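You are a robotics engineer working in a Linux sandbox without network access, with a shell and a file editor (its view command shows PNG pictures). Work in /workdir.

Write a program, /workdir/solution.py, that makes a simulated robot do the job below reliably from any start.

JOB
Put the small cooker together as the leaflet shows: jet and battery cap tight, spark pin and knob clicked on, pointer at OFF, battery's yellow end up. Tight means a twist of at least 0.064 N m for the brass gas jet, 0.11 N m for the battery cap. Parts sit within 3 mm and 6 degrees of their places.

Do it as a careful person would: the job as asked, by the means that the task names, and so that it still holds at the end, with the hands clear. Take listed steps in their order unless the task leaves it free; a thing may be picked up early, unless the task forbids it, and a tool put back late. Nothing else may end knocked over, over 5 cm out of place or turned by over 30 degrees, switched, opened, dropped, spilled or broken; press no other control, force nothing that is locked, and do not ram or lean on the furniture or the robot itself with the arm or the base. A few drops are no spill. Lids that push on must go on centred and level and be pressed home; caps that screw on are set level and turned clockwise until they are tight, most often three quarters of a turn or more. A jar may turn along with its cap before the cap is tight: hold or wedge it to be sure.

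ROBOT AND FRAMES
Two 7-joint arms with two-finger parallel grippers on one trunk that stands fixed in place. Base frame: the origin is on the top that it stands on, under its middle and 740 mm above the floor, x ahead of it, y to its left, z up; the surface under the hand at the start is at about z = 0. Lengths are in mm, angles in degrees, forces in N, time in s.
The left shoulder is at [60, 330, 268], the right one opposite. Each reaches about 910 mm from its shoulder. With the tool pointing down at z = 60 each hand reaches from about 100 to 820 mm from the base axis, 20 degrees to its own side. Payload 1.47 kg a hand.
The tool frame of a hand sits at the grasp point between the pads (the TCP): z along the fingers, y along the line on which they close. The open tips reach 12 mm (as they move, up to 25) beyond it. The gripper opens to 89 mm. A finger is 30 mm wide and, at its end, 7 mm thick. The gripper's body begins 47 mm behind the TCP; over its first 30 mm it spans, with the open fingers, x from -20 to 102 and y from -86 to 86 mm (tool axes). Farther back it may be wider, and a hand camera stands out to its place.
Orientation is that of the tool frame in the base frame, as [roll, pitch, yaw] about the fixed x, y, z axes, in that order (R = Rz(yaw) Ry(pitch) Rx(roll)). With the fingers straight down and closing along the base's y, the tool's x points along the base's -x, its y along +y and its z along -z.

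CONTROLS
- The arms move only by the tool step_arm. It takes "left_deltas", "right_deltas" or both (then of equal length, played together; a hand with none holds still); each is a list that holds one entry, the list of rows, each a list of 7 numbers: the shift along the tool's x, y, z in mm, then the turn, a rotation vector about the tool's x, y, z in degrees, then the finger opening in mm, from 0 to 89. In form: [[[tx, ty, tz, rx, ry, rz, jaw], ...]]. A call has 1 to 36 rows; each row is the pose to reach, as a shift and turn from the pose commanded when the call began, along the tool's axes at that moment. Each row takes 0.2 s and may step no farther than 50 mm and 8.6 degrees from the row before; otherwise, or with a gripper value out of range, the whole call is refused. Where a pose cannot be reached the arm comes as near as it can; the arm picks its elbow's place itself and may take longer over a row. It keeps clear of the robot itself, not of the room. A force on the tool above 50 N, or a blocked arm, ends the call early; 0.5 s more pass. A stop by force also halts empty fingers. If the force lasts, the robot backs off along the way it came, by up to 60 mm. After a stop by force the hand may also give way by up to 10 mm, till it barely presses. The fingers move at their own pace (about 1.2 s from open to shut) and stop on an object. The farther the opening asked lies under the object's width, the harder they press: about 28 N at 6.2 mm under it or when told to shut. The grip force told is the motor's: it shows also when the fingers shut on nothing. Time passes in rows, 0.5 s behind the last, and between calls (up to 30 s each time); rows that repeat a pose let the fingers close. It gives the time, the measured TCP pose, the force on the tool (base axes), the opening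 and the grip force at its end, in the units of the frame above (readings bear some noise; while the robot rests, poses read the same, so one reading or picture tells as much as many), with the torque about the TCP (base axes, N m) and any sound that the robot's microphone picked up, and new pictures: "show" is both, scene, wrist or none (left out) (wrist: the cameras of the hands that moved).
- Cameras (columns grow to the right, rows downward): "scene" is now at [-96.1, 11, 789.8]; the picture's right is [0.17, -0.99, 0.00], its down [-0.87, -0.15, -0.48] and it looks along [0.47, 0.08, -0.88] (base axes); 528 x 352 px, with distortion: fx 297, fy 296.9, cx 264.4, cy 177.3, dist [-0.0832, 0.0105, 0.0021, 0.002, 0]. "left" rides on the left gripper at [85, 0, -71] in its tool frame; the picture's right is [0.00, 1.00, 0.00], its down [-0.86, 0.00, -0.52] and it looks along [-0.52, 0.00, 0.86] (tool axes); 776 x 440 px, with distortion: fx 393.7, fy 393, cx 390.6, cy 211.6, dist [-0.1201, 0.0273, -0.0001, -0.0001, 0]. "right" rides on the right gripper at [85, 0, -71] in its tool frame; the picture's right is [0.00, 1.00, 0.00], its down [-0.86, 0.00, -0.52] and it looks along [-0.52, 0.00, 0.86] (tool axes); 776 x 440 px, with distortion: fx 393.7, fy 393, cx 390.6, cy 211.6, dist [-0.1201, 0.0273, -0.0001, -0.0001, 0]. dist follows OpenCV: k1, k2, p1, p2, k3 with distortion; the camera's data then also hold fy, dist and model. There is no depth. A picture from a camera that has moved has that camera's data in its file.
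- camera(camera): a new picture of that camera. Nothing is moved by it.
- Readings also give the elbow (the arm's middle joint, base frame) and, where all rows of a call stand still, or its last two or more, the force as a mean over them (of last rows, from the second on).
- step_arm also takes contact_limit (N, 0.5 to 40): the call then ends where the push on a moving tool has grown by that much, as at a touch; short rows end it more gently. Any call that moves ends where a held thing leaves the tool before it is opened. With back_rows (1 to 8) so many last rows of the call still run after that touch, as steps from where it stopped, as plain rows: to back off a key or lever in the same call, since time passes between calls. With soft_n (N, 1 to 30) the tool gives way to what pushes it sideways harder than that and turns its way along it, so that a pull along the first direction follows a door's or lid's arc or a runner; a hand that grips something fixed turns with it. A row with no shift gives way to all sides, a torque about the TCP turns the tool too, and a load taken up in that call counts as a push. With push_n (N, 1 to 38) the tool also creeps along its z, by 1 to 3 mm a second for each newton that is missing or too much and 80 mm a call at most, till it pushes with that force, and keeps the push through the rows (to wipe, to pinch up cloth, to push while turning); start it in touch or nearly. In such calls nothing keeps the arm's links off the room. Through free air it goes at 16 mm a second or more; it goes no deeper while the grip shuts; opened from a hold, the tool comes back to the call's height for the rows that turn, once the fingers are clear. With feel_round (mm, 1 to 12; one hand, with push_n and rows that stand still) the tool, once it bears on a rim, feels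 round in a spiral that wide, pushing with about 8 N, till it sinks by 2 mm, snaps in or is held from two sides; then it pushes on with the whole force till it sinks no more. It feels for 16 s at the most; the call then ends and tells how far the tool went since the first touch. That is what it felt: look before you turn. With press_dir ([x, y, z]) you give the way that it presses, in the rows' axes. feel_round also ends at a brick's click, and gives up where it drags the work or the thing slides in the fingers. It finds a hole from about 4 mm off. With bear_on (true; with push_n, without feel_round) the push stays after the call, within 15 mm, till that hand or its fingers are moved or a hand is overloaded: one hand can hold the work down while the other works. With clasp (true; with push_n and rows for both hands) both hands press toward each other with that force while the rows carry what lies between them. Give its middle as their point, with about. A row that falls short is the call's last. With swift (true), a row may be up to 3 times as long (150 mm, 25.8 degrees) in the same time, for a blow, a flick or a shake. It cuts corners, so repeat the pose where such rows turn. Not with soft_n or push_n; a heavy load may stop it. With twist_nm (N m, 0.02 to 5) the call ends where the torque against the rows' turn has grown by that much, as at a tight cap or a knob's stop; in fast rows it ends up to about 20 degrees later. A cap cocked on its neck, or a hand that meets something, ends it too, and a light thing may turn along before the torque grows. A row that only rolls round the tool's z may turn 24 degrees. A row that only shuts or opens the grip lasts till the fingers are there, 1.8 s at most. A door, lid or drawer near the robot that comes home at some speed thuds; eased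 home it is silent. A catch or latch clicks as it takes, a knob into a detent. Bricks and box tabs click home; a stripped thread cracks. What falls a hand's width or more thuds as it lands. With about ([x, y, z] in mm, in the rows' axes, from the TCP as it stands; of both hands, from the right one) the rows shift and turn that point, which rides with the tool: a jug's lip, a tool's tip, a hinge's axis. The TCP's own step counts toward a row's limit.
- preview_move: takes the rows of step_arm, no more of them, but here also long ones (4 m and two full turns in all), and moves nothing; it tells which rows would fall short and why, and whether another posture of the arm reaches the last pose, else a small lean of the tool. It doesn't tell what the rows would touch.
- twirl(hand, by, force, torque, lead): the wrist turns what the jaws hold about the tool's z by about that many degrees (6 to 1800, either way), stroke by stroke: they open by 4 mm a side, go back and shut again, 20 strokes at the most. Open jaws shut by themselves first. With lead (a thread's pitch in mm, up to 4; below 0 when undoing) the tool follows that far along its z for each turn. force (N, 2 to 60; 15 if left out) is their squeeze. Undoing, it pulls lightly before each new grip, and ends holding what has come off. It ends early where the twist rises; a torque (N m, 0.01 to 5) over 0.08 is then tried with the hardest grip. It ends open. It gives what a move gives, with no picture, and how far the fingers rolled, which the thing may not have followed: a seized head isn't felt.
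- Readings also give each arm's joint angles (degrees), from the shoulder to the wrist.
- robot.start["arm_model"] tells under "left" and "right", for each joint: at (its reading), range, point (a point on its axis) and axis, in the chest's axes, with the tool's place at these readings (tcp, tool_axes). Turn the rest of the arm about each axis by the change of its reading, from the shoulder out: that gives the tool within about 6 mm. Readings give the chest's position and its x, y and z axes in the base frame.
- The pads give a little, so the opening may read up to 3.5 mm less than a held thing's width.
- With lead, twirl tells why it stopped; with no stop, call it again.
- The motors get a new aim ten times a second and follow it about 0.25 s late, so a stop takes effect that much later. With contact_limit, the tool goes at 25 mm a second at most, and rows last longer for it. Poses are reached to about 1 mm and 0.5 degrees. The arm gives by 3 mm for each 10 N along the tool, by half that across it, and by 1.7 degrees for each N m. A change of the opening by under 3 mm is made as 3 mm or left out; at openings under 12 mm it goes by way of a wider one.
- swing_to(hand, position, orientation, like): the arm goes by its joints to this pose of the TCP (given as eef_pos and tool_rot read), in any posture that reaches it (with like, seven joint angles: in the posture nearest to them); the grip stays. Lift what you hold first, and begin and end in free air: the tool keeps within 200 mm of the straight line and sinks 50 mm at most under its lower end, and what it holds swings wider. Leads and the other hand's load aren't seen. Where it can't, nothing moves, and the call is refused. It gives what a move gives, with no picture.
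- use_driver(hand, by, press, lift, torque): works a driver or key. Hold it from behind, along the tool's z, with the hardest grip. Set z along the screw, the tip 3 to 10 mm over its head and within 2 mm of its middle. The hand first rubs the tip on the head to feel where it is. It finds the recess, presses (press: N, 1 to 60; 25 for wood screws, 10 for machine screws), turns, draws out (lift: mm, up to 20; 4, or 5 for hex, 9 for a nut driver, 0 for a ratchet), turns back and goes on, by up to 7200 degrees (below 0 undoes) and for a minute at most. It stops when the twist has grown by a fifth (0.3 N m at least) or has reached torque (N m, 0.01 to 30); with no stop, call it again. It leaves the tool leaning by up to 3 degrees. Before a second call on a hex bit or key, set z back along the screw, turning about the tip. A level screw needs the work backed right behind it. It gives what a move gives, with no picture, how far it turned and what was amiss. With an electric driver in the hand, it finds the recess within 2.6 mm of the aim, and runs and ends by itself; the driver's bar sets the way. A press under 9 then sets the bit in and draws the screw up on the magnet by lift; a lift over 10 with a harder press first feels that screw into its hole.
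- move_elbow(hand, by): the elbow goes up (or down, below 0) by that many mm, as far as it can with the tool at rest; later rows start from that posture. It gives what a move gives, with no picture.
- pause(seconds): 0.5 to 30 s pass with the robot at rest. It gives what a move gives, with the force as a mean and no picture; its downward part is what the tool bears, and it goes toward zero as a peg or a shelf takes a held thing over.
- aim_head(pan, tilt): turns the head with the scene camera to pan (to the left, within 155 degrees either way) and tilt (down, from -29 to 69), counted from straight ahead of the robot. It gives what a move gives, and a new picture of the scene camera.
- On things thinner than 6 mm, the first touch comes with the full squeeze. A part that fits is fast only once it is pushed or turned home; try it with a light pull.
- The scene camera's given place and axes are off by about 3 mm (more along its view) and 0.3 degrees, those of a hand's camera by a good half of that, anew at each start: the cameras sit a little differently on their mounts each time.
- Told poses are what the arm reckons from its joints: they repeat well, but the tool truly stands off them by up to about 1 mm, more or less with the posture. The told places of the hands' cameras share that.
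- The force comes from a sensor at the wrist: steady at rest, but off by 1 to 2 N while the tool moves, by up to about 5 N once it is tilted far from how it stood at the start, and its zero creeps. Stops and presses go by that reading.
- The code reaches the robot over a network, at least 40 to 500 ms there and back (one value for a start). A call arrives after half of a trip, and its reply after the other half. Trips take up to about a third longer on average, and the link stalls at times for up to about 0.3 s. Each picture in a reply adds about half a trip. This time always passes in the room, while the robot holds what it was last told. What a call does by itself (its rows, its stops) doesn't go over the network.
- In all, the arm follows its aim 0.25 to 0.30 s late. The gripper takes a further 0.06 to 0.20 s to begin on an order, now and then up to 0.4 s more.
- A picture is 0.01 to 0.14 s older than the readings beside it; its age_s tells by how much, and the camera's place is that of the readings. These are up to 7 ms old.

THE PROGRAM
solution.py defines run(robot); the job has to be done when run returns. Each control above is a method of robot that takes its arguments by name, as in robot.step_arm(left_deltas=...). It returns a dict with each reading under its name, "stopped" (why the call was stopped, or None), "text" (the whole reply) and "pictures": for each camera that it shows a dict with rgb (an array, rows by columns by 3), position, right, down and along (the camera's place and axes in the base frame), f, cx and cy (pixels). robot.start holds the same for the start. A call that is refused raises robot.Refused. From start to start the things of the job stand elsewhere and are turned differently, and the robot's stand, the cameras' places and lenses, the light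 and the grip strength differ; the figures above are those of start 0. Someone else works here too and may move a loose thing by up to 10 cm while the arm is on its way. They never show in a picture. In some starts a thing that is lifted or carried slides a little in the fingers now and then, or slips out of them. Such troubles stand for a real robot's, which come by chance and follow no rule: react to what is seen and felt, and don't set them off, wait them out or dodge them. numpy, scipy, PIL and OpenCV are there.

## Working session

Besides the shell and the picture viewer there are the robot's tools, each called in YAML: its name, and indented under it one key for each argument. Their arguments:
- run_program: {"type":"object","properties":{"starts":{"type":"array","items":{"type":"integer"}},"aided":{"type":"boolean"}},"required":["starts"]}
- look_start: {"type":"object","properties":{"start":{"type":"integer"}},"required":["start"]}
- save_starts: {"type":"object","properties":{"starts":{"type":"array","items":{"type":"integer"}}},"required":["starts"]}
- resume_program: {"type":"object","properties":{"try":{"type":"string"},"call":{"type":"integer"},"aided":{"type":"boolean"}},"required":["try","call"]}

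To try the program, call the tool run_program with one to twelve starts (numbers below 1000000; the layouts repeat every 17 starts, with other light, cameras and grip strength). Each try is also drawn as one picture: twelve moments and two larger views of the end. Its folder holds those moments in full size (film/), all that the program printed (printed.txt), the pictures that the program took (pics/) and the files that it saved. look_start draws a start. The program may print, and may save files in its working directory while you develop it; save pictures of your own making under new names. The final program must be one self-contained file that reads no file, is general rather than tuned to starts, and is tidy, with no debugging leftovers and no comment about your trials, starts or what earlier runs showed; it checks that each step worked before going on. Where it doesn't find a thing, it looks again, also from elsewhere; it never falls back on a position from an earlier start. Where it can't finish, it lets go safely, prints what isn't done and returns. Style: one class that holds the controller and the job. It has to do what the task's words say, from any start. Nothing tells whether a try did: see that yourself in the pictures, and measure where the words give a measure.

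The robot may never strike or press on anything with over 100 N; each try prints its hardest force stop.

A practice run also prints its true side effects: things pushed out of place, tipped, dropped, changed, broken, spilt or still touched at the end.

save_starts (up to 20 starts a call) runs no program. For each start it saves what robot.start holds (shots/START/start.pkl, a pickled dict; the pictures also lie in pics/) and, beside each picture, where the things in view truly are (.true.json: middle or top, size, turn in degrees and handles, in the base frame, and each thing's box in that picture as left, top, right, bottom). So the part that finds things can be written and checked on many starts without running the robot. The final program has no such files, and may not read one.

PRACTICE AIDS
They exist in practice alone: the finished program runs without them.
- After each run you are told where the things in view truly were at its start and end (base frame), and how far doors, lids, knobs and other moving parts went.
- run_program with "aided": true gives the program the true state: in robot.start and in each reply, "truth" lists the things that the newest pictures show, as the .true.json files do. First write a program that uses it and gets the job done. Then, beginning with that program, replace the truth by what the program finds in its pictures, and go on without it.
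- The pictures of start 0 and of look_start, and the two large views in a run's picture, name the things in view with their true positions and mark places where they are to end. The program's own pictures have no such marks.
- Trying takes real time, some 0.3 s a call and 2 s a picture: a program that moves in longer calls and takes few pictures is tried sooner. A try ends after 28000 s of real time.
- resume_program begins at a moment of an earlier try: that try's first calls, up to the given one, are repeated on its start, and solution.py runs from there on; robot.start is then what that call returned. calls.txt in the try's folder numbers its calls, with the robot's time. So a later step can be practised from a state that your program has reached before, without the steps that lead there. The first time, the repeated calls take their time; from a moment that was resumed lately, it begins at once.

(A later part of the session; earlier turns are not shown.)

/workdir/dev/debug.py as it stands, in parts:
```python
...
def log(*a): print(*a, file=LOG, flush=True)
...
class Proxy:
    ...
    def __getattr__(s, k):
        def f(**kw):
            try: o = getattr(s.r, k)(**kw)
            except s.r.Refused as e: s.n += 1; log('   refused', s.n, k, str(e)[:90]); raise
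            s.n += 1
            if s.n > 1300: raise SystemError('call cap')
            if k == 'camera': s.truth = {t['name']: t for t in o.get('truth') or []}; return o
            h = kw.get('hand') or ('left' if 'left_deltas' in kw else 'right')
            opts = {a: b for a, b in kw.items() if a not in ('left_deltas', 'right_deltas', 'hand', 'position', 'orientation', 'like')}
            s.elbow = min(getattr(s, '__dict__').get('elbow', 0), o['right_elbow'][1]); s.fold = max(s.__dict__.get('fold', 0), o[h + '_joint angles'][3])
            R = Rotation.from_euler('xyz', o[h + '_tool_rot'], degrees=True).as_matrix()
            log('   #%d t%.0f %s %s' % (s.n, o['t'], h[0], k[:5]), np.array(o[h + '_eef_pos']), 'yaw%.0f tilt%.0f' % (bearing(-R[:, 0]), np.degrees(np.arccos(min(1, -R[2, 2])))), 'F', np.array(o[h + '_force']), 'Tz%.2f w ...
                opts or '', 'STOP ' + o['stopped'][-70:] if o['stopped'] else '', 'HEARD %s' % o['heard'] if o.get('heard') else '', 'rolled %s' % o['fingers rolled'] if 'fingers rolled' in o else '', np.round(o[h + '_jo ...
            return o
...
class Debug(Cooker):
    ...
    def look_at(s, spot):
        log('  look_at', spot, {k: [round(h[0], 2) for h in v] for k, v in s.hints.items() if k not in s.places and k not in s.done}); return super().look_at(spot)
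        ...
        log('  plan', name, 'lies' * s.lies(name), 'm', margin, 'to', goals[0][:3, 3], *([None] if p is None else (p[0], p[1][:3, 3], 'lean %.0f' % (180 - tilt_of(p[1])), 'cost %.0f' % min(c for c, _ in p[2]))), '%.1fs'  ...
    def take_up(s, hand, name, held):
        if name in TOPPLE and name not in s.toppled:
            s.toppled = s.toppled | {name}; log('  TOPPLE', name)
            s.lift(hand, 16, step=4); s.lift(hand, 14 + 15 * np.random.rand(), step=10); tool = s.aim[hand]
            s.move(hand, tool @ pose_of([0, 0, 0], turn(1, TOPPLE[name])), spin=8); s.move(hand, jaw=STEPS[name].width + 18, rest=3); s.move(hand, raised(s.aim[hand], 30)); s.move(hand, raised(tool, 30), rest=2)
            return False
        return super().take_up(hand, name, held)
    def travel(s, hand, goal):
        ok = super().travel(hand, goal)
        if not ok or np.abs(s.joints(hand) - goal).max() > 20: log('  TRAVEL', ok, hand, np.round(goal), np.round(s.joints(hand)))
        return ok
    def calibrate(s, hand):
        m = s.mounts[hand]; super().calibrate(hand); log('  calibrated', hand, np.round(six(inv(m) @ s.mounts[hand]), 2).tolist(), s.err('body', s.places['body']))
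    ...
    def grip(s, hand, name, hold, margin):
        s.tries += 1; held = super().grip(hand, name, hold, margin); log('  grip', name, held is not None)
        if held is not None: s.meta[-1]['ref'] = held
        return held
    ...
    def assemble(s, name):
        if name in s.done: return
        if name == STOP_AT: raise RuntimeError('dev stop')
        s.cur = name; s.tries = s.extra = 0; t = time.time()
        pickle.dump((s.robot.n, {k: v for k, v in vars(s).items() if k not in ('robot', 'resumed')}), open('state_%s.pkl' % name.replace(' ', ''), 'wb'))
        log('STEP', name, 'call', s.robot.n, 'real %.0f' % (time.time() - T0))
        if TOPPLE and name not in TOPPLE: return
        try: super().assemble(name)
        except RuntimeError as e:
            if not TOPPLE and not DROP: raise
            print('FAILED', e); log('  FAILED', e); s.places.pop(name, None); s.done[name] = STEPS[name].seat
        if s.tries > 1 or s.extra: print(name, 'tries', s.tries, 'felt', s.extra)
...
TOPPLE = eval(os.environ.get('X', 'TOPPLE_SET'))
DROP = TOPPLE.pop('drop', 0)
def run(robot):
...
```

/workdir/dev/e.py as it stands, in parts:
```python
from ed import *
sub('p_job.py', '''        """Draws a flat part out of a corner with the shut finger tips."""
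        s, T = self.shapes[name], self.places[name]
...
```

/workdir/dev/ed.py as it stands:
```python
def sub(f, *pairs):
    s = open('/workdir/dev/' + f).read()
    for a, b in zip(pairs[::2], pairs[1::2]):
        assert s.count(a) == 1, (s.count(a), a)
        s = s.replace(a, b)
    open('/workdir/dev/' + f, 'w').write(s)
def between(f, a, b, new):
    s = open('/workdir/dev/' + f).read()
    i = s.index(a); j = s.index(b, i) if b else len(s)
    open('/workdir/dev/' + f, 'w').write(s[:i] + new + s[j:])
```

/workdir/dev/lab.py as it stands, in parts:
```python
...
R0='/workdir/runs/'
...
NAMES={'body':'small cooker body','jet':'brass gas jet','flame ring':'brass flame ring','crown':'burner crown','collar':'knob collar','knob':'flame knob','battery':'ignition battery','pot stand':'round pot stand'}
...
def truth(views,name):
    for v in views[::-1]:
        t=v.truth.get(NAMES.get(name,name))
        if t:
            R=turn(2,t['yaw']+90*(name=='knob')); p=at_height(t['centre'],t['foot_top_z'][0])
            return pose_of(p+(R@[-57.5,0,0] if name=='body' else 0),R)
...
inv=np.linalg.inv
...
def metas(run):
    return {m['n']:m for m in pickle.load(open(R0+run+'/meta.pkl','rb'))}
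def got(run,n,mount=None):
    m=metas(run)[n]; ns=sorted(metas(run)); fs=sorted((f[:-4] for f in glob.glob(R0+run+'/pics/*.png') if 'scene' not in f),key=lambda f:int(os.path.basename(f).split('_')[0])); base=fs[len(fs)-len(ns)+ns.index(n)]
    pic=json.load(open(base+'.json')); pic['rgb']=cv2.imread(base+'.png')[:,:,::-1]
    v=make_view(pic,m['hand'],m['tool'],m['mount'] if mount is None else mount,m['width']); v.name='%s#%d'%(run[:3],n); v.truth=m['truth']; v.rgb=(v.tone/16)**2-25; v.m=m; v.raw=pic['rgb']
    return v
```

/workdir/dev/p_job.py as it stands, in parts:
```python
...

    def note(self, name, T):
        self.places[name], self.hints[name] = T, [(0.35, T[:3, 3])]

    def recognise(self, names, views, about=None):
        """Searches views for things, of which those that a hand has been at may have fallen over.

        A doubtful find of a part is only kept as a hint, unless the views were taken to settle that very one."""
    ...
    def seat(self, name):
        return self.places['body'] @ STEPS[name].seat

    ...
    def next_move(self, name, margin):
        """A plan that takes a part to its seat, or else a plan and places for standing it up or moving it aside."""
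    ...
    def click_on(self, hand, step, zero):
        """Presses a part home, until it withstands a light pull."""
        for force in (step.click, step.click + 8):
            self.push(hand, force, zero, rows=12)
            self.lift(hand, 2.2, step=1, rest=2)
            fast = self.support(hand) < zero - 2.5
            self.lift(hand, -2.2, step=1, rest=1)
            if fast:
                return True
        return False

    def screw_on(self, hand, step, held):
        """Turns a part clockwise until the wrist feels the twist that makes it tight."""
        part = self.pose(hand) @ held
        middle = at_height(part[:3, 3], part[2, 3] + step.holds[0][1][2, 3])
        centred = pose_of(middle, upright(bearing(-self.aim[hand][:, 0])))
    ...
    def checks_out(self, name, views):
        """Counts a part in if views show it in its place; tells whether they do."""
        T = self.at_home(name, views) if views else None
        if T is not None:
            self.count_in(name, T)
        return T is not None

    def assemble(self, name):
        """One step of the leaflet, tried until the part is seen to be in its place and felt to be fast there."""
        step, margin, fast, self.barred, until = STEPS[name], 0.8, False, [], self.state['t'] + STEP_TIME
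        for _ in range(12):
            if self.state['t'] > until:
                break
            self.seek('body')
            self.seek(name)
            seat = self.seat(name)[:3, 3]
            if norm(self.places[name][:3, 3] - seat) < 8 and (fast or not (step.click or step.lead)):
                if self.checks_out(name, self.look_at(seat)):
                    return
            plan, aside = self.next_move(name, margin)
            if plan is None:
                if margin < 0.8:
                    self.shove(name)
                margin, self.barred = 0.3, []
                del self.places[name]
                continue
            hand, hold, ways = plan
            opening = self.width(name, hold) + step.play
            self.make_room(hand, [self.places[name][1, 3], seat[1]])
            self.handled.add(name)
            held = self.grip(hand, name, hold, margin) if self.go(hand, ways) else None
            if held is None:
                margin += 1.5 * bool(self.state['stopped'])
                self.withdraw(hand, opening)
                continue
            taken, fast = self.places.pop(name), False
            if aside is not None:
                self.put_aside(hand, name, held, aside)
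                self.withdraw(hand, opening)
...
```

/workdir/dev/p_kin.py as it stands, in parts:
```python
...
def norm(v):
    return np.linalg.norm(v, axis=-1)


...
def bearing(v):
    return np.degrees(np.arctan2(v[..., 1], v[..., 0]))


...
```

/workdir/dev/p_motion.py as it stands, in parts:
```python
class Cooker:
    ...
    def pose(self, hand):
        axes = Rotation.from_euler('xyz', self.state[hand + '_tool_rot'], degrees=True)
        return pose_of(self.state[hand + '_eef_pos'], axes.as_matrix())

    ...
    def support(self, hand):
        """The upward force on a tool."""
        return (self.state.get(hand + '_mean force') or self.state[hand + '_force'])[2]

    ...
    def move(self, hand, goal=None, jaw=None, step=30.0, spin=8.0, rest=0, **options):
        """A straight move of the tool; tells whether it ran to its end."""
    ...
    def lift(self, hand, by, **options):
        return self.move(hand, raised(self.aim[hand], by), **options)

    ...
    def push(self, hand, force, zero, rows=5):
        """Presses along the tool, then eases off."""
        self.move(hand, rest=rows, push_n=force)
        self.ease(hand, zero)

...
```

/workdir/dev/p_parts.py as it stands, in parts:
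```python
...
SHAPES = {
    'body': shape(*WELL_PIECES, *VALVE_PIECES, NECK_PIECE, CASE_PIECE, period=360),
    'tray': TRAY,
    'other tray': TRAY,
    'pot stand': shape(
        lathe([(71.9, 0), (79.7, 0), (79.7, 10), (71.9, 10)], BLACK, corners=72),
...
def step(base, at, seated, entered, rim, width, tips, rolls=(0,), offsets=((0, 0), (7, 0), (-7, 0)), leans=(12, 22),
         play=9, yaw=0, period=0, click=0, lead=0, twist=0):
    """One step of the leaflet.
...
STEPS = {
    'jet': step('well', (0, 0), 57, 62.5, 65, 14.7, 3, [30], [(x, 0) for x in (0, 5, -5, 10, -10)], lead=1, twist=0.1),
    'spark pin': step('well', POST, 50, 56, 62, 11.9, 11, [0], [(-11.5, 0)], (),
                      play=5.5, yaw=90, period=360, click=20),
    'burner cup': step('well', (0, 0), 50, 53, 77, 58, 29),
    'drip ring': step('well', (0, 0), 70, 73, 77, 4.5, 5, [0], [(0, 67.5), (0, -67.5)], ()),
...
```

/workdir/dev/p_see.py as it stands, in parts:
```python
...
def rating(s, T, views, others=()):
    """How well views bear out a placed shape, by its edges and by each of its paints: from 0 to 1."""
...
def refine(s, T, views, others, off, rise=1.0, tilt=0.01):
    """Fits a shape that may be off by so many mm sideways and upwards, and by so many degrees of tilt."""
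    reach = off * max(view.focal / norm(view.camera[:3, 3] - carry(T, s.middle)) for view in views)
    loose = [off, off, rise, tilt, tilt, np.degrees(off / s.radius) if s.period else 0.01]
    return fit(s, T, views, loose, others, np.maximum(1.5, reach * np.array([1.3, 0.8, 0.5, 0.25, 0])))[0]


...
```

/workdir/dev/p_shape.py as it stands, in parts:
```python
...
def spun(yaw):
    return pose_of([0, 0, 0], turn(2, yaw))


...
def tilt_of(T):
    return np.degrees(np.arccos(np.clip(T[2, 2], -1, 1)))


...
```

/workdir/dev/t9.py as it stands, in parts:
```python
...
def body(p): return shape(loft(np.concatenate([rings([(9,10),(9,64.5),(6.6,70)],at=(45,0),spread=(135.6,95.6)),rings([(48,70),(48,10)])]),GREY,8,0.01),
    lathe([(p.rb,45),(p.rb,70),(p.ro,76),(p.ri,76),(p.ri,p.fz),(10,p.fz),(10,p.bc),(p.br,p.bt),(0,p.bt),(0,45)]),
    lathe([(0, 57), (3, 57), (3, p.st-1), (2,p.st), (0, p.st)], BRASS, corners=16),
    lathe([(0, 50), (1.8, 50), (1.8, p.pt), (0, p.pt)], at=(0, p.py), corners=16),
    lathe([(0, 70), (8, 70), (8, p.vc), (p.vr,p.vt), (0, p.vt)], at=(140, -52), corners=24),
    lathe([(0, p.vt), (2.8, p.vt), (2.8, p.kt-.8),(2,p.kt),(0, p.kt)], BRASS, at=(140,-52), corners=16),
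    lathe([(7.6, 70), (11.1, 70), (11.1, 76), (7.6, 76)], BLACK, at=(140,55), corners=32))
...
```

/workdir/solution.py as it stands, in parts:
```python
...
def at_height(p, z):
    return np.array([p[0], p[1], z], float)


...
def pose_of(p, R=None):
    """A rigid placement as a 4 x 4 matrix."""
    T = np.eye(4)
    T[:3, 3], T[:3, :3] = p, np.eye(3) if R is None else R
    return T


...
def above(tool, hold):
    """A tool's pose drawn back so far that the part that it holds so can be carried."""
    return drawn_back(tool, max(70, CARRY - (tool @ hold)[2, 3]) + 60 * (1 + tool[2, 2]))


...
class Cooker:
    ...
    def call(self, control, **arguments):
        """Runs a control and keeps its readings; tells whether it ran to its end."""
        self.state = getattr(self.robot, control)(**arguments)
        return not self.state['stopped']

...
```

```bash
cd /workdir/dev; cat > t44.py <<'E'
exec(open('/workdir/dev/lab.py').read())
import re
from multiprocessing import Pool
def one(run):
    L=open(R0+run+'/log.txt').read().split('\n'); out=[]; looks=[]; M=metas(run)
    for l in L:
        m=re.match(r'\s+#(\d+) look',l)
        if m: looks.append(int(m[1]))
        if l.startswith('  look_at'): mark=len(looks); la=True
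        elif l.startswith('  grip') or l.startswith('STEP'): la=False
        if l.startswith('  home'):
            name=re.match(r'  home (.*) (True|False)',l)[1]
            ns=looks[mark:] if la else looks[-1:]
            try: views=[got(run,n) for n in ns]
            except Exception as e: continue
            m=views[-1].m; body=m['places'].get('body')
            if body is None: continue
            others=[(SHAPES['body'],body)]+[(SHAPES[k],body@T) for k,T in m['done'].items()]
            s=SHAPES[name]; seat=body@STEPS[name].seat
            fits=[refine(s,seat@spun(y),views,others,2,0.7) for y in (s.yaws if name=='jet' else [0])]
            rate,T=max(((rating(s,T,views,others),T) for T in fits),key=lambda f:f[0])
            P=refine(s,T,views,others,3,rise=3,tilt=6); r2=rating(s,P,views,others)
            t=views[-1].truth.get(NAMES.get(name,name)) or {}
            out.append((run,name,len(views),rate,r2,tilt_of(P),(inv(seat)@P)[:3,3],(inv(seat)@T)[:3,3],t.get('tilt'),t.get('centre',[0,0,0])[2]))
    return out
runs=[os.path.basename(d) for d in sorted(glob.glob(R0+'046_*')+glob.glob(R0+'040_*')+glob.glob(R0+'038_*'))]
with Pool(2) as p: res=sum(p.map(one,runs),[])
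pickle.dump(res,open('/tmp/t44.pkl','wb'))
for r in res:
    if r[4]>r[3]+0.04 or r[3]<0.5 or r[8]: print(r[0],r[1],r[2],'%.2f %.2f tilt %.1f'%r[3:6],r[6],r[7],r[8],r[9])
E
time python3 t44.py
```

```text
038_start107 burner cup 1 0.30 0.82 tilt 0.5 [-1.51  3.2   0.09] [0.12 0.81 0.15] 0 71.0
038_start107 flame ring 1 0.74 0.80 tilt 1.2 [ 0.08  1.37 -0.32] [0.19 0.8  0.16] 0 94.0
038_start108 drip ring 1 0.64 0.70 tilt 2.4 [-0.16  1.48  1.18] [0.24 0.56 1.67] 2 78.0
038_start117 battery cap 1 0.44 0.48 tilt 6.6 [ 1.18 -1.37  0.57] [ 0.49 -0.43 -0.4 ] 0 83.0
040_start127 crown 1 0.65 0.71 tilt 8.5 [-0.01 -0.03 -0.15] [1.08 0.88 0.13] 0 105.0
040_start127 battery 1 0.66 0.75 tilt 4.4 [ 1.07  2.11 -2.11] [ 0.17 -0.83 -0.09] 0 65.0
040_start139 battery cap 1 0.57 0.63 tilt 2.7 [-0.45 -0.71  0.96] [-0.46 -0.76 -0.13] 0 83.0
040_start140 battery cap 1 0.55 0.61 tilt 3.9 [ 0.07 -0.66  1.74] [-0.1  -0.85 -0.16] 0 83.0
040_start152 battery cap 1 0.53 0.57 tilt 3.3 [ 0.35 -0.52  1.07] [ 0.44 -0.58 -0.3 ] 0 83.0
046_start129 drip ring 2 0.53 0.59 tilt 1.5 [ 1.04 -2.1   2.61] [ 0.73 -1.25  1.71] 3 80.0
046_start133 drip ring 2 0.55 0.56 tilt 0.7 [-2.09 -0.49  3.  ] [-1.81 -0.    3.05] 3 80.0
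046_start133 pot stand 2 0.30 0.33 tilt 1.1 [ 1.06  0.18 -0.31] [ 0.28  0.34 -0.67] 5 101.0
046_start139 drip ring 2 0.56 0.68 tilt 2.1 [ 1.07 -0.18  2.67] [0.53 0.37 1.38] 2 79.0
046_start139 pot stand 2 0.49 0.78 tilt 0.1 [ 3.02  0.17 -0.31] [1.77 0.34 0.34] 0 95.0
046_start143 pot stand 1 0.38 0.69 tilt 0.1 [-1.93 -2.74  0.11] [-1.52 -1.76 -1.78] 0 95.0
046_start148 drip ring 2 0.50 0.63 tilt 2.0 [0.21 2.5  2.41] [0.09 0.87 1.04] 2 78.0
046_start148 pot stand 2 0.24 0.33 tilt 1.8 [-0.87 -2.55  1.1 ] [-0.34 -1.75 -0.05] 6 103.0
046_start148 pot stand 2 0.25 0.32 tilt 2.0 [-0.95 -2.42  1.53] [-0.42 -1.93 -0.06] 6 103.0
real	0m52.333s
user	1m36.723s
sys	0m2.166s
```

```bash
cd /workdir/dev; mkdir -p bak46; cp p_*.py debug.py bak46/; cat > /tmp/e1.py <<'E'
exec(open('/workdir/dev/ed.py').read())
sub('p_job.py',
'''    def note(self, name, T):
        self.places[name], self.hints[name] = T, [(0.35, T[:3, 3])]
''','''    def note(self, name, T):
        """Keeps a thing's place; a round part counts as turned like its seat."""
        if name in STEPS and not self.shapes[name].period and 'body' in self.places:
            T = T @ spun(bearing(self.seat(name)[:, 0]) - bearing(T[:, 0]))
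        self.places[name], self.hints[name] = T, [(0.35, T[:3, 3])]
''',
'''        for force in (step.click, step.click + 8):
            self.push(hand, force, zero, rows=12)
            self.lift(hand, 2.2, step=1, rest=2)
            fast = self.support(hand) < zero - 2.5
            self.lift(hand, -2.2, step=1, rest=1)
            if fast:
                return True
        return False
''','''        for force in (step.click, step.click + 8):
            self.push(hand, force, zero, rows=12)
            home = self.aim[hand]
            for _ in range(5):
                self.lift(hand, 1.1, rest=2)
                fast = self.support(hand) < zero - 3
                if fast or self.pose(hand)[2, 3] > home[2, 3] + 1.5:
                    break
            self.move(hand, home, step=1, rest=1)
            if fast:
                return True
        return False
''',
'''            if norm(self.places[name][:3, 3] - seat) < 8 and (fast or not (step.click or step.lead)):
                if self.checks_out(name, self.look_at(seat)):
                    return
            plan, aside = self.next_move(name, margin)
''','''            at_seat = norm(self.places[name][:3, 3] - seat) < 8
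            if at_seat and fast and self.checks_out(name, self.look_at(seat)):
                return
            plan, aside = self.next_move(name, margin - 1.3 * at_seat)
''',
"held = self.grip(hand, name, hold, margin) if","held = self.grip(hand, name, hold, margin - 1.3 * at_seat) if")
E
python3 /tmp/e1.py; grep -n "def stance" -A3 p_motion.py | head; cat p_kin.py | head -60
```

```text
123:    def stance(self, hand, poses, coming=None):
124-        """Cost and first posture of the best way through poses that lie close together."""
125-        total, first = 0, None
126-        for tool in reversed(poses):
# ---------------------------------------------------------------- geometry

def turn(axis, degrees):
    """Rotation matrices about axis 0, 1 or 2, for one angle or an array of them."""
    a = np.radians(np.asarray(degrees, float))
    i, j = (axis + 1) % 3, (axis + 2) % 3
    m = np.zeros(a.shape + (3, 3))
    m[..., axis, axis] = 1
    m[..., i, i] = m[..., j, j] = np.cos(a)
    m[..., j, i], m[..., i, j] = np.sin(a), -np.sin(a)
    return m


def upright(yaw):
    """Tool pointing down, its camera looking towards the compass direction yaw."""
    return turn(2, yaw) @ np.diag([-1.0, 1.0, -1.0])


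def norm(v):
    return np.linalg.norm(v, axis=-1)


def unit(v):
    return v / norm(v)[..., None]


def wrap(degrees, period=360):
    return (degrees + period / 2) % period - period / 2


def bearing(v):
    return np.degrees(np.arctan2(v[..., 1], v[..., 0]))


def heading(degrees):
    return turn(2, degrees)[..., 0]


def at_height(p, z):
    return np.array([p[0], p[1], z], float)


def tip_reach(width):
    """How far the finger tips stand beyond the TCP at an opening."""
    return np.sqrt(55.0 ** 2 - (width / 2 - 9) ** 2) - 30


# ---------------------------------------------------------------- arm kinematics

def arm_model(start, hand):
    """Link vectors of an arm with all joints at zero, where its axes run z, y, z, y, z, y, z."""
    m = start['arm_model'][hand]
    origin, chest = np.array(start['chest position']), np.array(start['chest axes']).T
    R, t, points, axes = chest, origin, [], []
    for point, axis, angle in zip(np.array(m['point']), unit(np.array(m['axis'])), m['at']):
        points.append(R @ point + t)
        axes.append(R @ axis)
        back = Rotation.from_rotvec(-axis * angle, degrees=True).as_matrix()
        t, R = t + R @ (point - back @ point), R @ back
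    flat = np.array([1, 0, 1])
```

```bash
cd /workdir/dev; cat > /tmp/e1.py <<'E'
exec(open('/workdir/dev/ed.py').read())
sub('debug.py',
'''    def take_up(s, hand, name, held):
''','''    def take_up(s, hand, name, held):
        if FALL and name not in s.toppled:
            s.toppled = s.toppled | {name}; top = above(s.aim[hand], held); s.lift(hand, 16, step=4, contact_limit=10)
            goal, pace = top, 20
            if np.random.rand() < 0.3:
                s.move(hand, top, step=20); d = at_height(s.seat(name)[:3, 3] - top[:3, 3], 0); goal, pace = pose_of(d * min(1, 220 / norm(d))) @ top, 30
            way = (inv(s.aim[hand]) @ goal)[:3, 3]; n = int(np.ceil(norm(way) / pace)); k = np.random.randint(1, n + 1)
            rows = [[*map(float, way * min(i / n, 1)), 0, 0, 0, 0 if i < k else s.held_width + 5] for i in range(1, n + 3)]
            log('  FALL', name, 'carry' if pace == 30 else 'lift', k, n); s.call('step_arm', **{hand + '_deltas': [rows]}); s.aim[hand] = s.pose(hand)
            s.move(hand, jaw=s.held_width + 12, rest=1); s.move(hand, jaw=0, rest=1)
            return False
''',
"if not TOPPLE and not DROP: raise","if not TOPPLE and not DROP and not FALL: raise",
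"DROP = TOPPLE.pop('drop', 0)","DROP = TOPPLE.pop('drop', 0); FALL = TOPPLE.pop('fall', 0)",
"s.n > 1300","s.n > 1600")
E
python3 /tmp/e1.py; TOP="{'fall': 1}" ./mk; tail -12 ../solution.py
```

```text
T0 = time.time()
TOPPLE = {'fall': 1}
DROP = TOPPLE.pop('drop', 0); FALL = TOPPLE.pop('fall', 0)
def run(robot):
    if RESUME:
        n, saved = pickle.load(open(RESUME, 'rb')); c = Debug.__new__(Debug); vars(c).update(saved); c.robot = Proxy(robot, n); c.resumed = True
    else:
        c = Debug(Proxy(robot, 0)); c.resumed = False
    try: c.work()
    except Exception: log(traceback.format_exc()); print(traceback.format_exc()[-600:])
    print('done', len(c.done), 'calls', c.robot.n, 'elbow gap %.0f fold %.0f' % (c.robot.elbow - c.wall, c.robot.fold), 'real %.0f' % (time.time() - T0))
RESUME=''; STOP_AT=''
```

run_program:
  starts: [204,206,208,210,212,214,216,218]
  aided: true

```text
start 204: the program ran to its end; ended at 1290 s after 657 calls; force stops 0; side effects: none; picture: runs/047_start204/film.png
truly, at the start (base frame, mm): small cooker body middle [281.0, 83.0, 45.0], turned -87.0 degrees; burner cup middle [224.0, 508.0, 25.0], turned -26.0 degrees; drip ring middle [380.0, -249.0, 10.0], turned -102.0 degrees; brass flame ring middle [222.0, 401.0, 14.0], turned 79.0 degrees; burner crown middle [238.0, 327.0, 13.0], turned -92.0 degrees; round pot stand middle [386.0, 403.0, 29.0], turned -92.0 degrees; knob collar middle [223.0, -148.0, 9.0], turned -176.0 degrees; ignition battery middle [400.0, -371.0, 29.0], turned -102.0 degrees; brass gas jet middle [263.0, -341.0, 14.0], turned 78.0 degrees; spark pin middle [332.0, -356.0, 26.0], turned 78.0 degrees; flame knob middle [235.0, -258.0, 18.0], turned -52.0 degrees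; fittings tray middle [320.0, -267.0, 9.0], turned -102.0 degrees; leaflet middle [621.0, 71.0, 133.0], turned -87.0 degrees; burner tray middle [341.0, 405.0, 7.0], turned -92.0 degrees
truly, at the end (base frame, mm): small cooker body middle [281.0, 82.0, 45.0], turned -87.0 degrees; burner cup middle [278.0, 140.0, 71.0], turned 85.0 degrees; drip ring middle [279.0, 139.0, 76.0], turned -57.0 degrees; brass flame ring middle [279.0, 140.0, 94.0], turned 28.0 degrees; burner crown middle [279.0, 140.0, 105.0], turned 127.0 degrees; round pot stand middle [280.0, 139.0, 95.0], turned -88.0 degrees; knob collar middle [233.0, -2.0, 75.0], turned -130.0 degrees; spark pin middle [316.0, 142.0, 72.0], turned -177.0 degrees; flame knob middle [234.0, -3.0, 93.0], turned -87.0 degrees; battery cap middle [340.0, 3.0, 83.0], turned -157.0 degrees; burner tray middle [341.0, 405.0, 7.0], turned -92.0 degrees; fittings tray middle [320.0, -267.0, 9.0], turned -102.0 degrees
jet tries 2 felt 0
spark pin tries 2 felt 0
burner cup tries 4 felt 0
drip ring tries 2 felt 0
flame ring tries 2 felt 0
crown tries 2 felt 0
collar tries 2 felt 0
knob tries 2 felt 0
battery tries 2 felt 0
battery cap tries 2 felt 0
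pot stand tries 2 felt 0
done 11 calls 657 elbow gap 136 fold 178 real 1409

start 206: the program ran to its end; ended at 2470 s after 1312 calls; force stops 0; side effects: none; picture: runs/047_start206/film.png
truly, at the start (base frame, mm): small cooker body middle [303.0, 30.0, 45.0], turned -12.0 degrees; drip ring middle [408.0, -260.0, 10.0], turned -90.0 degrees; brass flame ring middle [235.0, 361.0, 14.0], turned -80.0 degrees; burner crown middle [248.0, 288.0, 13.0], turned -80.0 degrees; round pot stand middle [376.0, 393.0, 29.0], turned -80.0 degrees; knob collar middle [232.0, -213.0, 9.0], turned 165.0 degrees; ignition battery middle [453.0, -375.0, 29.0], turned -90.0 degrees; brass gas jet middle [313.0, -375.0, 14.0], turned 90.0 degrees; spark pin middle [383.0, -375.0, 26.0], turned 90.0 degrees; flame knob middle [238.0, -297.0, 18.0], turned -106.0 degrees; battery cap middle [248.0, -375.0, 17.0], turned 90.0 degrees; leaflet middle [627.0, 59.0, 133.0], turned -91.0 degrees; fittings tray middle [353.0, -290.0, 9.0], turned -90.0 degrees
truly, at the end (base frame, mm): small cooker body middle [303.0, 30.0, 45.0], turned -12.0 degrees; burner cup middle [218.0, 623.0, 21.0], turned 169.0 degrees; drip ring middle [246.0, 41.0, 76.0], turned -32.0 degrees; brass flame ring middle [246.0, 42.0, 60.0], turned -164.0 degrees; burner crown middle [257.0, 174.0, 9.0], turned 35.0 degrees; round pot stand middle [245.0, 41.0, 95.0], turned -102.0 degrees; knob collar middle [372.0, -38.0, 75.0], turned -145.0 degrees; brass gas jet middle [246.0, 41.0, 66.0], turned 154.0 degrees; spark pin middle [254.0, 78.0, 72.0], turned 146.0 degrees; flame knob middle [373.0, -38.0, 93.0], turned -12.0 degrees; battery cap middle [395.0, 67.0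, 83.0], turned 102.0 degrees; burner tray middle [332.0, 386.0, 7.0], turned -80.0 degrees; fittings tray middle [353.0, -290.0, 9.0], turned -90.0 degrees
jet tries 2 felt 0
spark pin tries 2 felt 0
FAILED the burner cup is not to be found
drip ring tries 3 felt 0
FAILED the flame ring is not to be found
flame ring tries 2 felt 0
FAILED the crown would not go into its place
crown tries 5 felt 0
collar tries 2 felt 0
knob tries 2 felt 0
battery tries 2 felt 0
battery cap tries 2 felt 0
pot stand tries 2 felt 0
done 11 calls 1312 elbow gap 227 fold 178 real 2607

start 208: the program ran to its end; ended at 281 s after 164 calls; force stops 0; side effects: none; picture: runs/047_start208/film.png
truly, at the start (base frame, mm): small cooker body middle [320.0, 66.0, 45.0], turned -93.0 degrees; burner cup middle [84.0, 458.0, 21.0], turned -104.0 degrees; drip ring middle [408.0, -210.0, 10.0], turned -90.0 degrees; brass flame ring middle [255.0, 412.0, 14.0], turned 26.0 degrees; burner crown middle [253.0, 308.0, 13.0], turned -90.0 degrees; round pot stand middle [398.0, 390.0, 29.0], turned -90.0 degrees; knob collar middle [289.0, -166.0, 9.0], turned -113.0 degrees; ignition battery middle [453.0, -325.0, 29.0], turned -90.0 degrees; brass gas jet middle [313.0, -325.0, 14.0], turned 90.0 degrees; spark pin middle [383.0, -325.0, 26.0], turned 90.0 degrees; flame knob middle [268.0, -250.0, 18.0], turned -40.0 degrees; battery cap middle [248.0, -325.0, 17.0], turned 90.0 degrees; leaflet middle [621.0, 118.0, 133.0], turned -91.0 degrees; fittings tray middle [353.0, -240.0, 9.0], turned -90.0 degrees; burner tray middle [353.0, 390.0, 7.0], turned -90.0 degrees
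truly, at the end (base frame, mm): small cooker body middle [320.0, 66.0, 45.0], turned -93.0 degrees; burner cup middle [84.0, 458.0, 21.0], turned -104.0 degrees; drip ring middle [408.0, -210.0, 10.0], turned -90.0 degrees; brass flame ring middle [255.0, 412.0, 14.0], turned 26.0 degrees; burner crown middle [253.0, 308.0, 13.0], turned -90.0 degrees; round pot stand middle [398.0, 390.0, 29.0], turned -90.0 degrees; knob collar middle [289.0, -166.0, 9.0], turned -113.0 degrees; ignition battery middle [453.0, -325.0, 29.0], turned -90.0 degrees; spark pin middle [383.0, -325.0, 26.0], turned 90.0 degrees; flame knob middle [268.0, -250.0, 18.0], turned -40.0 degrees; battery cap middle [248.0, -325.0, 17.0], turned 90.0 degrees; burner tray middle [353.0, 390.0, 7.0], turned -90.0 degrees
Stopped: the spark pin is not to be found. Not done: jet, spark pin, burner cup, drip ring, flame ring, crown, collar, knob, battery, battery cap, pot stand.
done 0 calls 164 elbow gap 229 fold 174 real 319

start 210: the program ran to its end; ended at 2798 s after 1445 calls; force stops 0; side effects: none; picture: runs/047_start210/film.png
truly, at the start (base frame, mm): small cooker body middle [262.0, 134.0, 45.0], turned -170.0 degrees; burner cup middle [62.0, 485.0, 21.0], turned -150.0 degrees; drip ring middle [408.0, -110.0, 10.0], turned -90.0 degrees; brass flame ring middle [253.0, 482.0, 14.0], turned -90.0 degrees; burner crown middle [253.0, 408.0, 13.0], turned -90.0 degrees; round pot stand middle [398.0, 490.0, 29.0], turned -90.0 degrees; knob collar middle [242.0, -74.0, 9.0], turned -1.0 degrees; ignition battery middle [453.0, -225.0, 29.0], turned -90.0 degrees; brass gas jet middle [313.0, -225.0, 14.0], turned 90.0 degrees; spark pin middle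 [383.0, -225.0, 26.0], turned 90.0 degrees; flame knob middle [283.0, -152.0, 18.0], turned 39.0 degrees; battery cap middle [248.0, -225.0, 17.0], turned 90.0 degrees; fittings tray middle [353.0, -140.0, 9.0], turned -90.0 degrees; burner tray middle [353.0, 490.0, 7.0], turned -90.0 degrees; leaflet middle [618.0, 185.0, 133.0], turned -90.0 degrees
truly, at the end (base frame, mm): small cooker body middle [262.0, 134.0, 45.0], turned -170.0 degrees; burner cup middle [137.0, 446.0, 21.0], turned -102.0 degrees; drip ring middle [367.0, -16.0, 43.0], turned -88.0 degrees; brass flame ring middle [318.0, 144.0, 60.0], turned 154.0 degrees; burner crown middle [312.0, 155.0, 81.0], turned -113.0 degrees; round pot stand middle [319.0, 145.0, 95.0], turned -169.0 degrees; knob collar middle [172.0, 170.0, 75.0], turned 148.0 degrees; ignition battery middle [473.0, -232.0, 20.0], turned -120.0 degrees; brass gas jet middle [318.0, 144.0, 66.0], turned 86.0 degrees; spark pin middle [596.0, -236.0, 6.0], turned 15.0 degrees; flame knob middle [171.0, 170.0, 93.0], turned -169.0 degrees; battery cap middle [191.0, 65.0, 83.0], turned 153.0 degrees; burner tray middle [353.0, 490.0, 7.0], turned -90.0 degrees; fittings tray middle [353.0, -140.0, 9.0], turned -90.0 degrees; leaflet middle [618.0, 185.0, 133.0], turned -90.0 degrees
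jet tries 7 felt 0
FAILED the spark pin is not to be found
spark pin tries 2 felt 0
FAILED the burner cup is not to be found
FAILED the drip ring is not to be found
FAILED the flame ring is not to be found
flame ring tries 2 felt 0
FAILED the crown is not to be found
crown tries 2 felt 0
slid collar [-0.7  0.2  1.3] 180
slid collar [-0.1  0.4  1.5] 180
collar tries 2 felt 0
slid knob [0.3 0.3 6.9] 1
knob tries 2 felt 0
FAILED the battery is not to be found
battery cap tries 2 felt 0
pot stand tries 3 felt 0
done 11 calls 1445 elbow gap 103 fold 179 real 2898

start 212: the program ran to its end; ended at 2919 s after 1307 calls; force stops 0; side effects: none; picture: runs/047_start212/film.png
truly, at the start (base frame, mm): small cooker body middle [215.0, 16.0, 45.0], turned -86.0 degrees; drip ring middle [332.0, -280.0, 10.0], turned -89.0 degrees; brass flame ring middle [180.0, 342.0, 14.0], turned 150.0 degrees; burner crown middle [200.0, 265.0, 13.0], turned -90.0 degrees; round pot stand middle [344.0, 348.0, 29.0], turned -90.0 degrees; knob collar middle [192.0, -240.0, 9.0], turned -89.0 degrees; ignition battery middle [379.0, -395.0, 29.0], turned -89.0 degrees; brass gas jet middle [239.0, -396.0, 14.0], turned 91.0 degrees; spark pin middle [309.0, -396.0, 26.0], turned 91.0 degrees; flame knob middle [223.0, -306.0, 18.0], turned 100.0 degrees; battery cap middle [174.0, -397.0, 17.0], turned 91.0 degrees; fittings tray middle [278.0, -311.0, 9.0], turned -89.0 degrees; leaflet middle [570.0, -36.0, 133.0], turned -88.0 degrees
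truly, at the end (base frame, mm): small cooker body middle [215.0, 16.0, 45.0], turned -86.0 degrees; drip ring middle [211.0, 73.0, 76.0], turned 22.0 degrees; brass flame ring middle [211.0, 73.0, 60.0], turned -68.0 degrees; burner crown middle [212.0, 73.0, 84.0], turned 122.0 degrees; round pot stand middle [211.0, 73.0, 95.0], turned -87.0 degrees; knob collar middle [168.0, -69.0, 75.0], turned -116.0 degrees; spark pin middle [249.0, 76.0, 72.0], turned -107.0 degrees; flame knob middle [168.0, -69.0, 93.0], turned -86.0 degrees; battery cap middle [275.0, -63.0, 83.0], turned 90.0 degrees; burner tray middle [299.0, 348.0, 7.0], turned -90.0 degrees; fittings tray middle [278.0, -311.0, 9.0], turned -89.0 degrees
jet tries 3 felt 0
spark pin tries 2 felt 0
FAILED the burner cup is not to be found
slid drip ring [ 0.1 -1.9 20.9] 7
slid drip ring [-0.4 -1.2 13.6] 7
drip ring tries 2 felt 0
FAILED the flame ring would not go into its place
flame ring tries 3 felt 0
FAILED the crown is not to be found
crown tries 2 felt 0
collar tries 2 felt 0
slid knob [ 0.  -0.4  3.9] 1
knob tries 2 felt 0
battery tries 2 felt 0
battery cap tries 2 felt 0
pot stand tries 2 felt 0
done 11 calls 1307 elbow gap 155 fold 177 real 2715

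start 214: the program ran to its end; ended at 1209 s after 616 calls; force stops 0; side effects: none; picture: runs/047_start214/film.png
truly, at the start (base frame, mm): small cooker body middle [308.0, -127.0, 45.0], turned 22.0 degrees; burner cup middle [253.0, 268.0, 25.0], turned -90.0 degrees; drip ring middle [372.0, -394.0, 10.0], turned 74.0 degrees; brass flame ring middle [87.0, 200.0, 10.0], turned 180.0 degrees; burner crown middle [253.0, 108.0, 13.0], turned -90.0 degrees; round pot stand middle [398.0, 190.0, 29.0], turned -90.0 degrees; knob collar middle [231.0, -370.0, 9.0], turned 102.0 degrees; ignition battery middle [448.0, -531.0, 29.0], turned -92.0 degrees; brass gas jet middle [308.0, -527.0, 14.0], turned 88.0 degrees; spark pin middle [378.0, -529.0, 26.0], turned 88.0 degrees; flame knob middle [224.0, -450.0, 18.0], turned 49.0 degrees; battery cap middle [243.0, -525.0, 17.0], turned 88.0 degrees; leaflet middle [618.0, -115.0, 133.0], turned -90.0 degrees; fittings tray middle [350.0, -443.0, 9.0], turned -92.0 degrees; burner tray middle [353.0, 190.0, 7.0], turned -90.0 degrees
truly, at the end (base frame, mm): small cooker body middle [308.0, -127.0, 45.0], turned 22.0 degrees; burner cup middle [254.0, -148.0, 71.0], turned 177.0 degrees; drip ring middle [254.0, -149.0, 76.0], turned 134.0 degrees; brass flame ring middle [255.0, -148.0, 94.0], turned -22.0 degrees; burner crown middle [255.0, -148.0, 105.0], turned -111.0 degrees; round pot stand middle [255.0, -149.0, 95.0], turned -158.0 degrees; knob collar middle [403.0, -144.0, 75.0], turned -171.0 degrees; spark pin middle [240.0, -113.0, 72.0], turned 88.0 degrees; flame knob middle [404.0, -144.0, 93.0], turned 22.0 degrees; battery cap middle [363.0, -45.0, 83.0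], turned 130.0 degrees; fittings tray middle [350.0, -443.0, 9.0], turned -92.0 degrees; burner tray middle [353.0, 190.0, 7.0], turned -90.0 degrees
jet tries 3 felt 0
spark pin tries 2 felt 0
burner cup tries 2 felt 0
drip ring tries 2 felt 0
flame ring tries 2 felt 0
crown tries 2 felt 0
collar tries 2 felt 0
slid knob [0.7 1.1 0.6] 3
knob tries 2 felt 0
battery tries 2 felt 0
battery cap tries 2 felt 0
pot stand tries 2 felt 0
done 11 calls 616 elbow gap 340 fold 178 real 1176

start 216: the program ran to its end; ended at 3129 s after 1519 calls; force stops 0; side effects: none; picture: runs/047_start216/film.png
truly, at the start (base frame, mm): small cooker body middle [248.0, 85.0, 45.0], turned -171.0 degrees; drip ring middle [358.0, -210.0, 10.0], turned -90.0 degrees; brass flame ring middle [197.0, 398.0, 14.0], turned -90.0 degrees; burner crown middle [197.0, 324.0, 13.0], turned -90.0 degrees; round pot stand middle [342.0, 405.0, 29.0], turned -90.0 degrees; knob collar middle [182.0, -160.0, 9.0], turned 24.0 degrees; ignition battery middle [403.0, -325.0, 29.0], turned -90.0 degrees; brass gas jet middle [263.0, -325.0, 14.0], turned 90.0 degrees; spark pin middle [333.0, -325.0, 26.0], turned 90.0 degrees; flame knob middle [218.0, -250.0, 18.0], turned -40.0 degrees; fittings tray middle [303.0, -240.0, 9.0], turned -90.0 degrees; leaflet middle [571.0, 72.0, 133.0], turned -92.0 degrees; burner tray middle [297.0, 405.0, 7.0], turned -90.0 degrees
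truly, at the end (base frame, mm): small cooker body middle [248.0, 85.0, 45.0], turned -171.0 degrees; burner cup middle [224.0, 459.0, 25.0], turned -119.0 degrees; drip ring middle [305.0, 94.0, 76.0], turned 0.0 degrees; brass flame ring middle [305.0, 94.0, 60.0], turned -170.0 degrees; burner crown middle [306.0, 95.0, 84.0], turned 116.0 degrees; round pot stand middle [305.0, 93.0, 95.0], turned -171.0 degrees; knob collar middle [159.0, 124.0, 75.0], turned -140.0 degrees; brass gas jet middle [305.0, 94.0, 66.0], turned 114.0 degrees; spark pin middle [310.0, 57.0, 72.0], turned -127.0 degrees; flame knob middle [158.0, 124.0, 93.0], turned -171.0 degrees; battery cap middle [175.0, 18.0, 83.0], turned -108.0 degrees; burner tray middle [297.0, 405.0, 7.0], turned -90.0 degrees; fittings tray middle [303.0, -240.0, 9.0], turned -90.0 degrees; leaflet middle [571.0, 72.0, 133.0], turned -92.0 degrees
jet tries 2 felt 0
spark pin tries 3 felt 0
FAILED the burner cup is not to be found
drip ring tries 4 felt 0
FAILED the flame ring would not go into its place
flame ring tries 2 felt 0
FAILED the crown is not to be found
crown tries 2 felt 0
slid collar [-0.7 -0.2  1.8] 10
slid collar [ 0.  -0.4  2. ] 4
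slid collar [-1.2 -0.   2.8] 1
collar tries 3 felt 264
knob tries 2 felt 0
battery tries 2 felt 0
battery cap tries 5 felt 0
pot stand tries 2 felt 0
done 11 calls 1519 elbow gap 132 fold 181 real 3130

start 218: the program ran to its end; ended at 1847 s after 936 calls; force stops 1, the hardest at 64 N; side effects: none; picture: runs/047_start218/film.png
truly, at the start (base frame, mm): small cooker body middle [357.0, 167.0, 45.0], turned 97.0 degrees; burner cup middle [85.0, 641.0, 21.0], turned 64.0 degrees; drip ring middle [408.0, -126.0, 10.0], turned -90.0 degrees; burner crown middle [253.0, 408.0, 13.0], turned -90.0 degrees; round pot stand middle [398.0, 490.0, 29.0], turned -90.0 degrees; knob collar middle [289.0, -90.0, 9.0], turned 48.0 degrees; ignition battery middle [454.0, -241.0, 29.0], turned -90.0 degrees; brass gas jet middle [314.0, -242.0, 14.0], turned 90.0 degrees; spark pin middle [384.0, -241.0, 26.0], turned 90.0 degrees; flame knob middle [231.0, -178.0, 18.0], turned 108.0 degrees; battery cap middle [249.0, -242.0, 17.0], turned 90.0 degrees; fittings tray middle [353.0, -157.0, 9.0], turned -90.0 degrees; burner tray middle [353.0, 490.0, 7.0], turned -90.0 degrees; leaflet middle [626.0, 173.0, 133.0], turned -89.0 degrees
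truly, at the end (base frame, mm): small cooker body middle [357.0, 166.0, 45.0], turned 97.0 degrees; burner cup middle [173.0, 597.0, 21.0], turned 63.0 degrees; drip ring middle [365.0, 109.0, 76.0], turned -76.0 degrees; brass flame ring middle [364.0, 109.0, 60.0], turned -100.0 degrees; burner crown middle [374.0, 117.0, 80.0], turned -155.0 degrees; round pot stand middle [365.0, 109.0, 95.0], turned -83.0 degrees; knob collar middle [399.0, 255.0, 75.0], turned 81.0 degrees; spark pin middle [327.0, 105.0, 72.0], turned 139.0 degrees; flame knob middle [399.0, 254.0, 93.0], turned 97.0 degrees; battery cap middle [293.0, 242.0, 83.0], turned 83.0 degrees; burner tray middle [353.0, 490.0, 7.0], turned -90.0 degrees; fittings tray middle [353.0, -157.0, 9.0], turned -90.0 degrees; leaflet middle [626.0, 173.0, 133.0], turned -89.0 degrees
jet tries 2 felt 0
spark pin tries 2 felt 0
FAILED the burner cup is not to be found
drip ring tries 4 felt 0
FAILED the flame ring is not to be found
flame ring tries 2 felt 0
FAILED the crown is not to be found
crown tries 3 felt 0
collar tries 2 felt 0
slid knob [-0.3  0.1  7.7] 0
knob tries 2 felt 0
battery tries 4 felt 0
battery cap tries 2 felt 0
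pot stand tries 2 felt 0
done 11 calls 936 elbow gap 132 fold 178 real 2169
```

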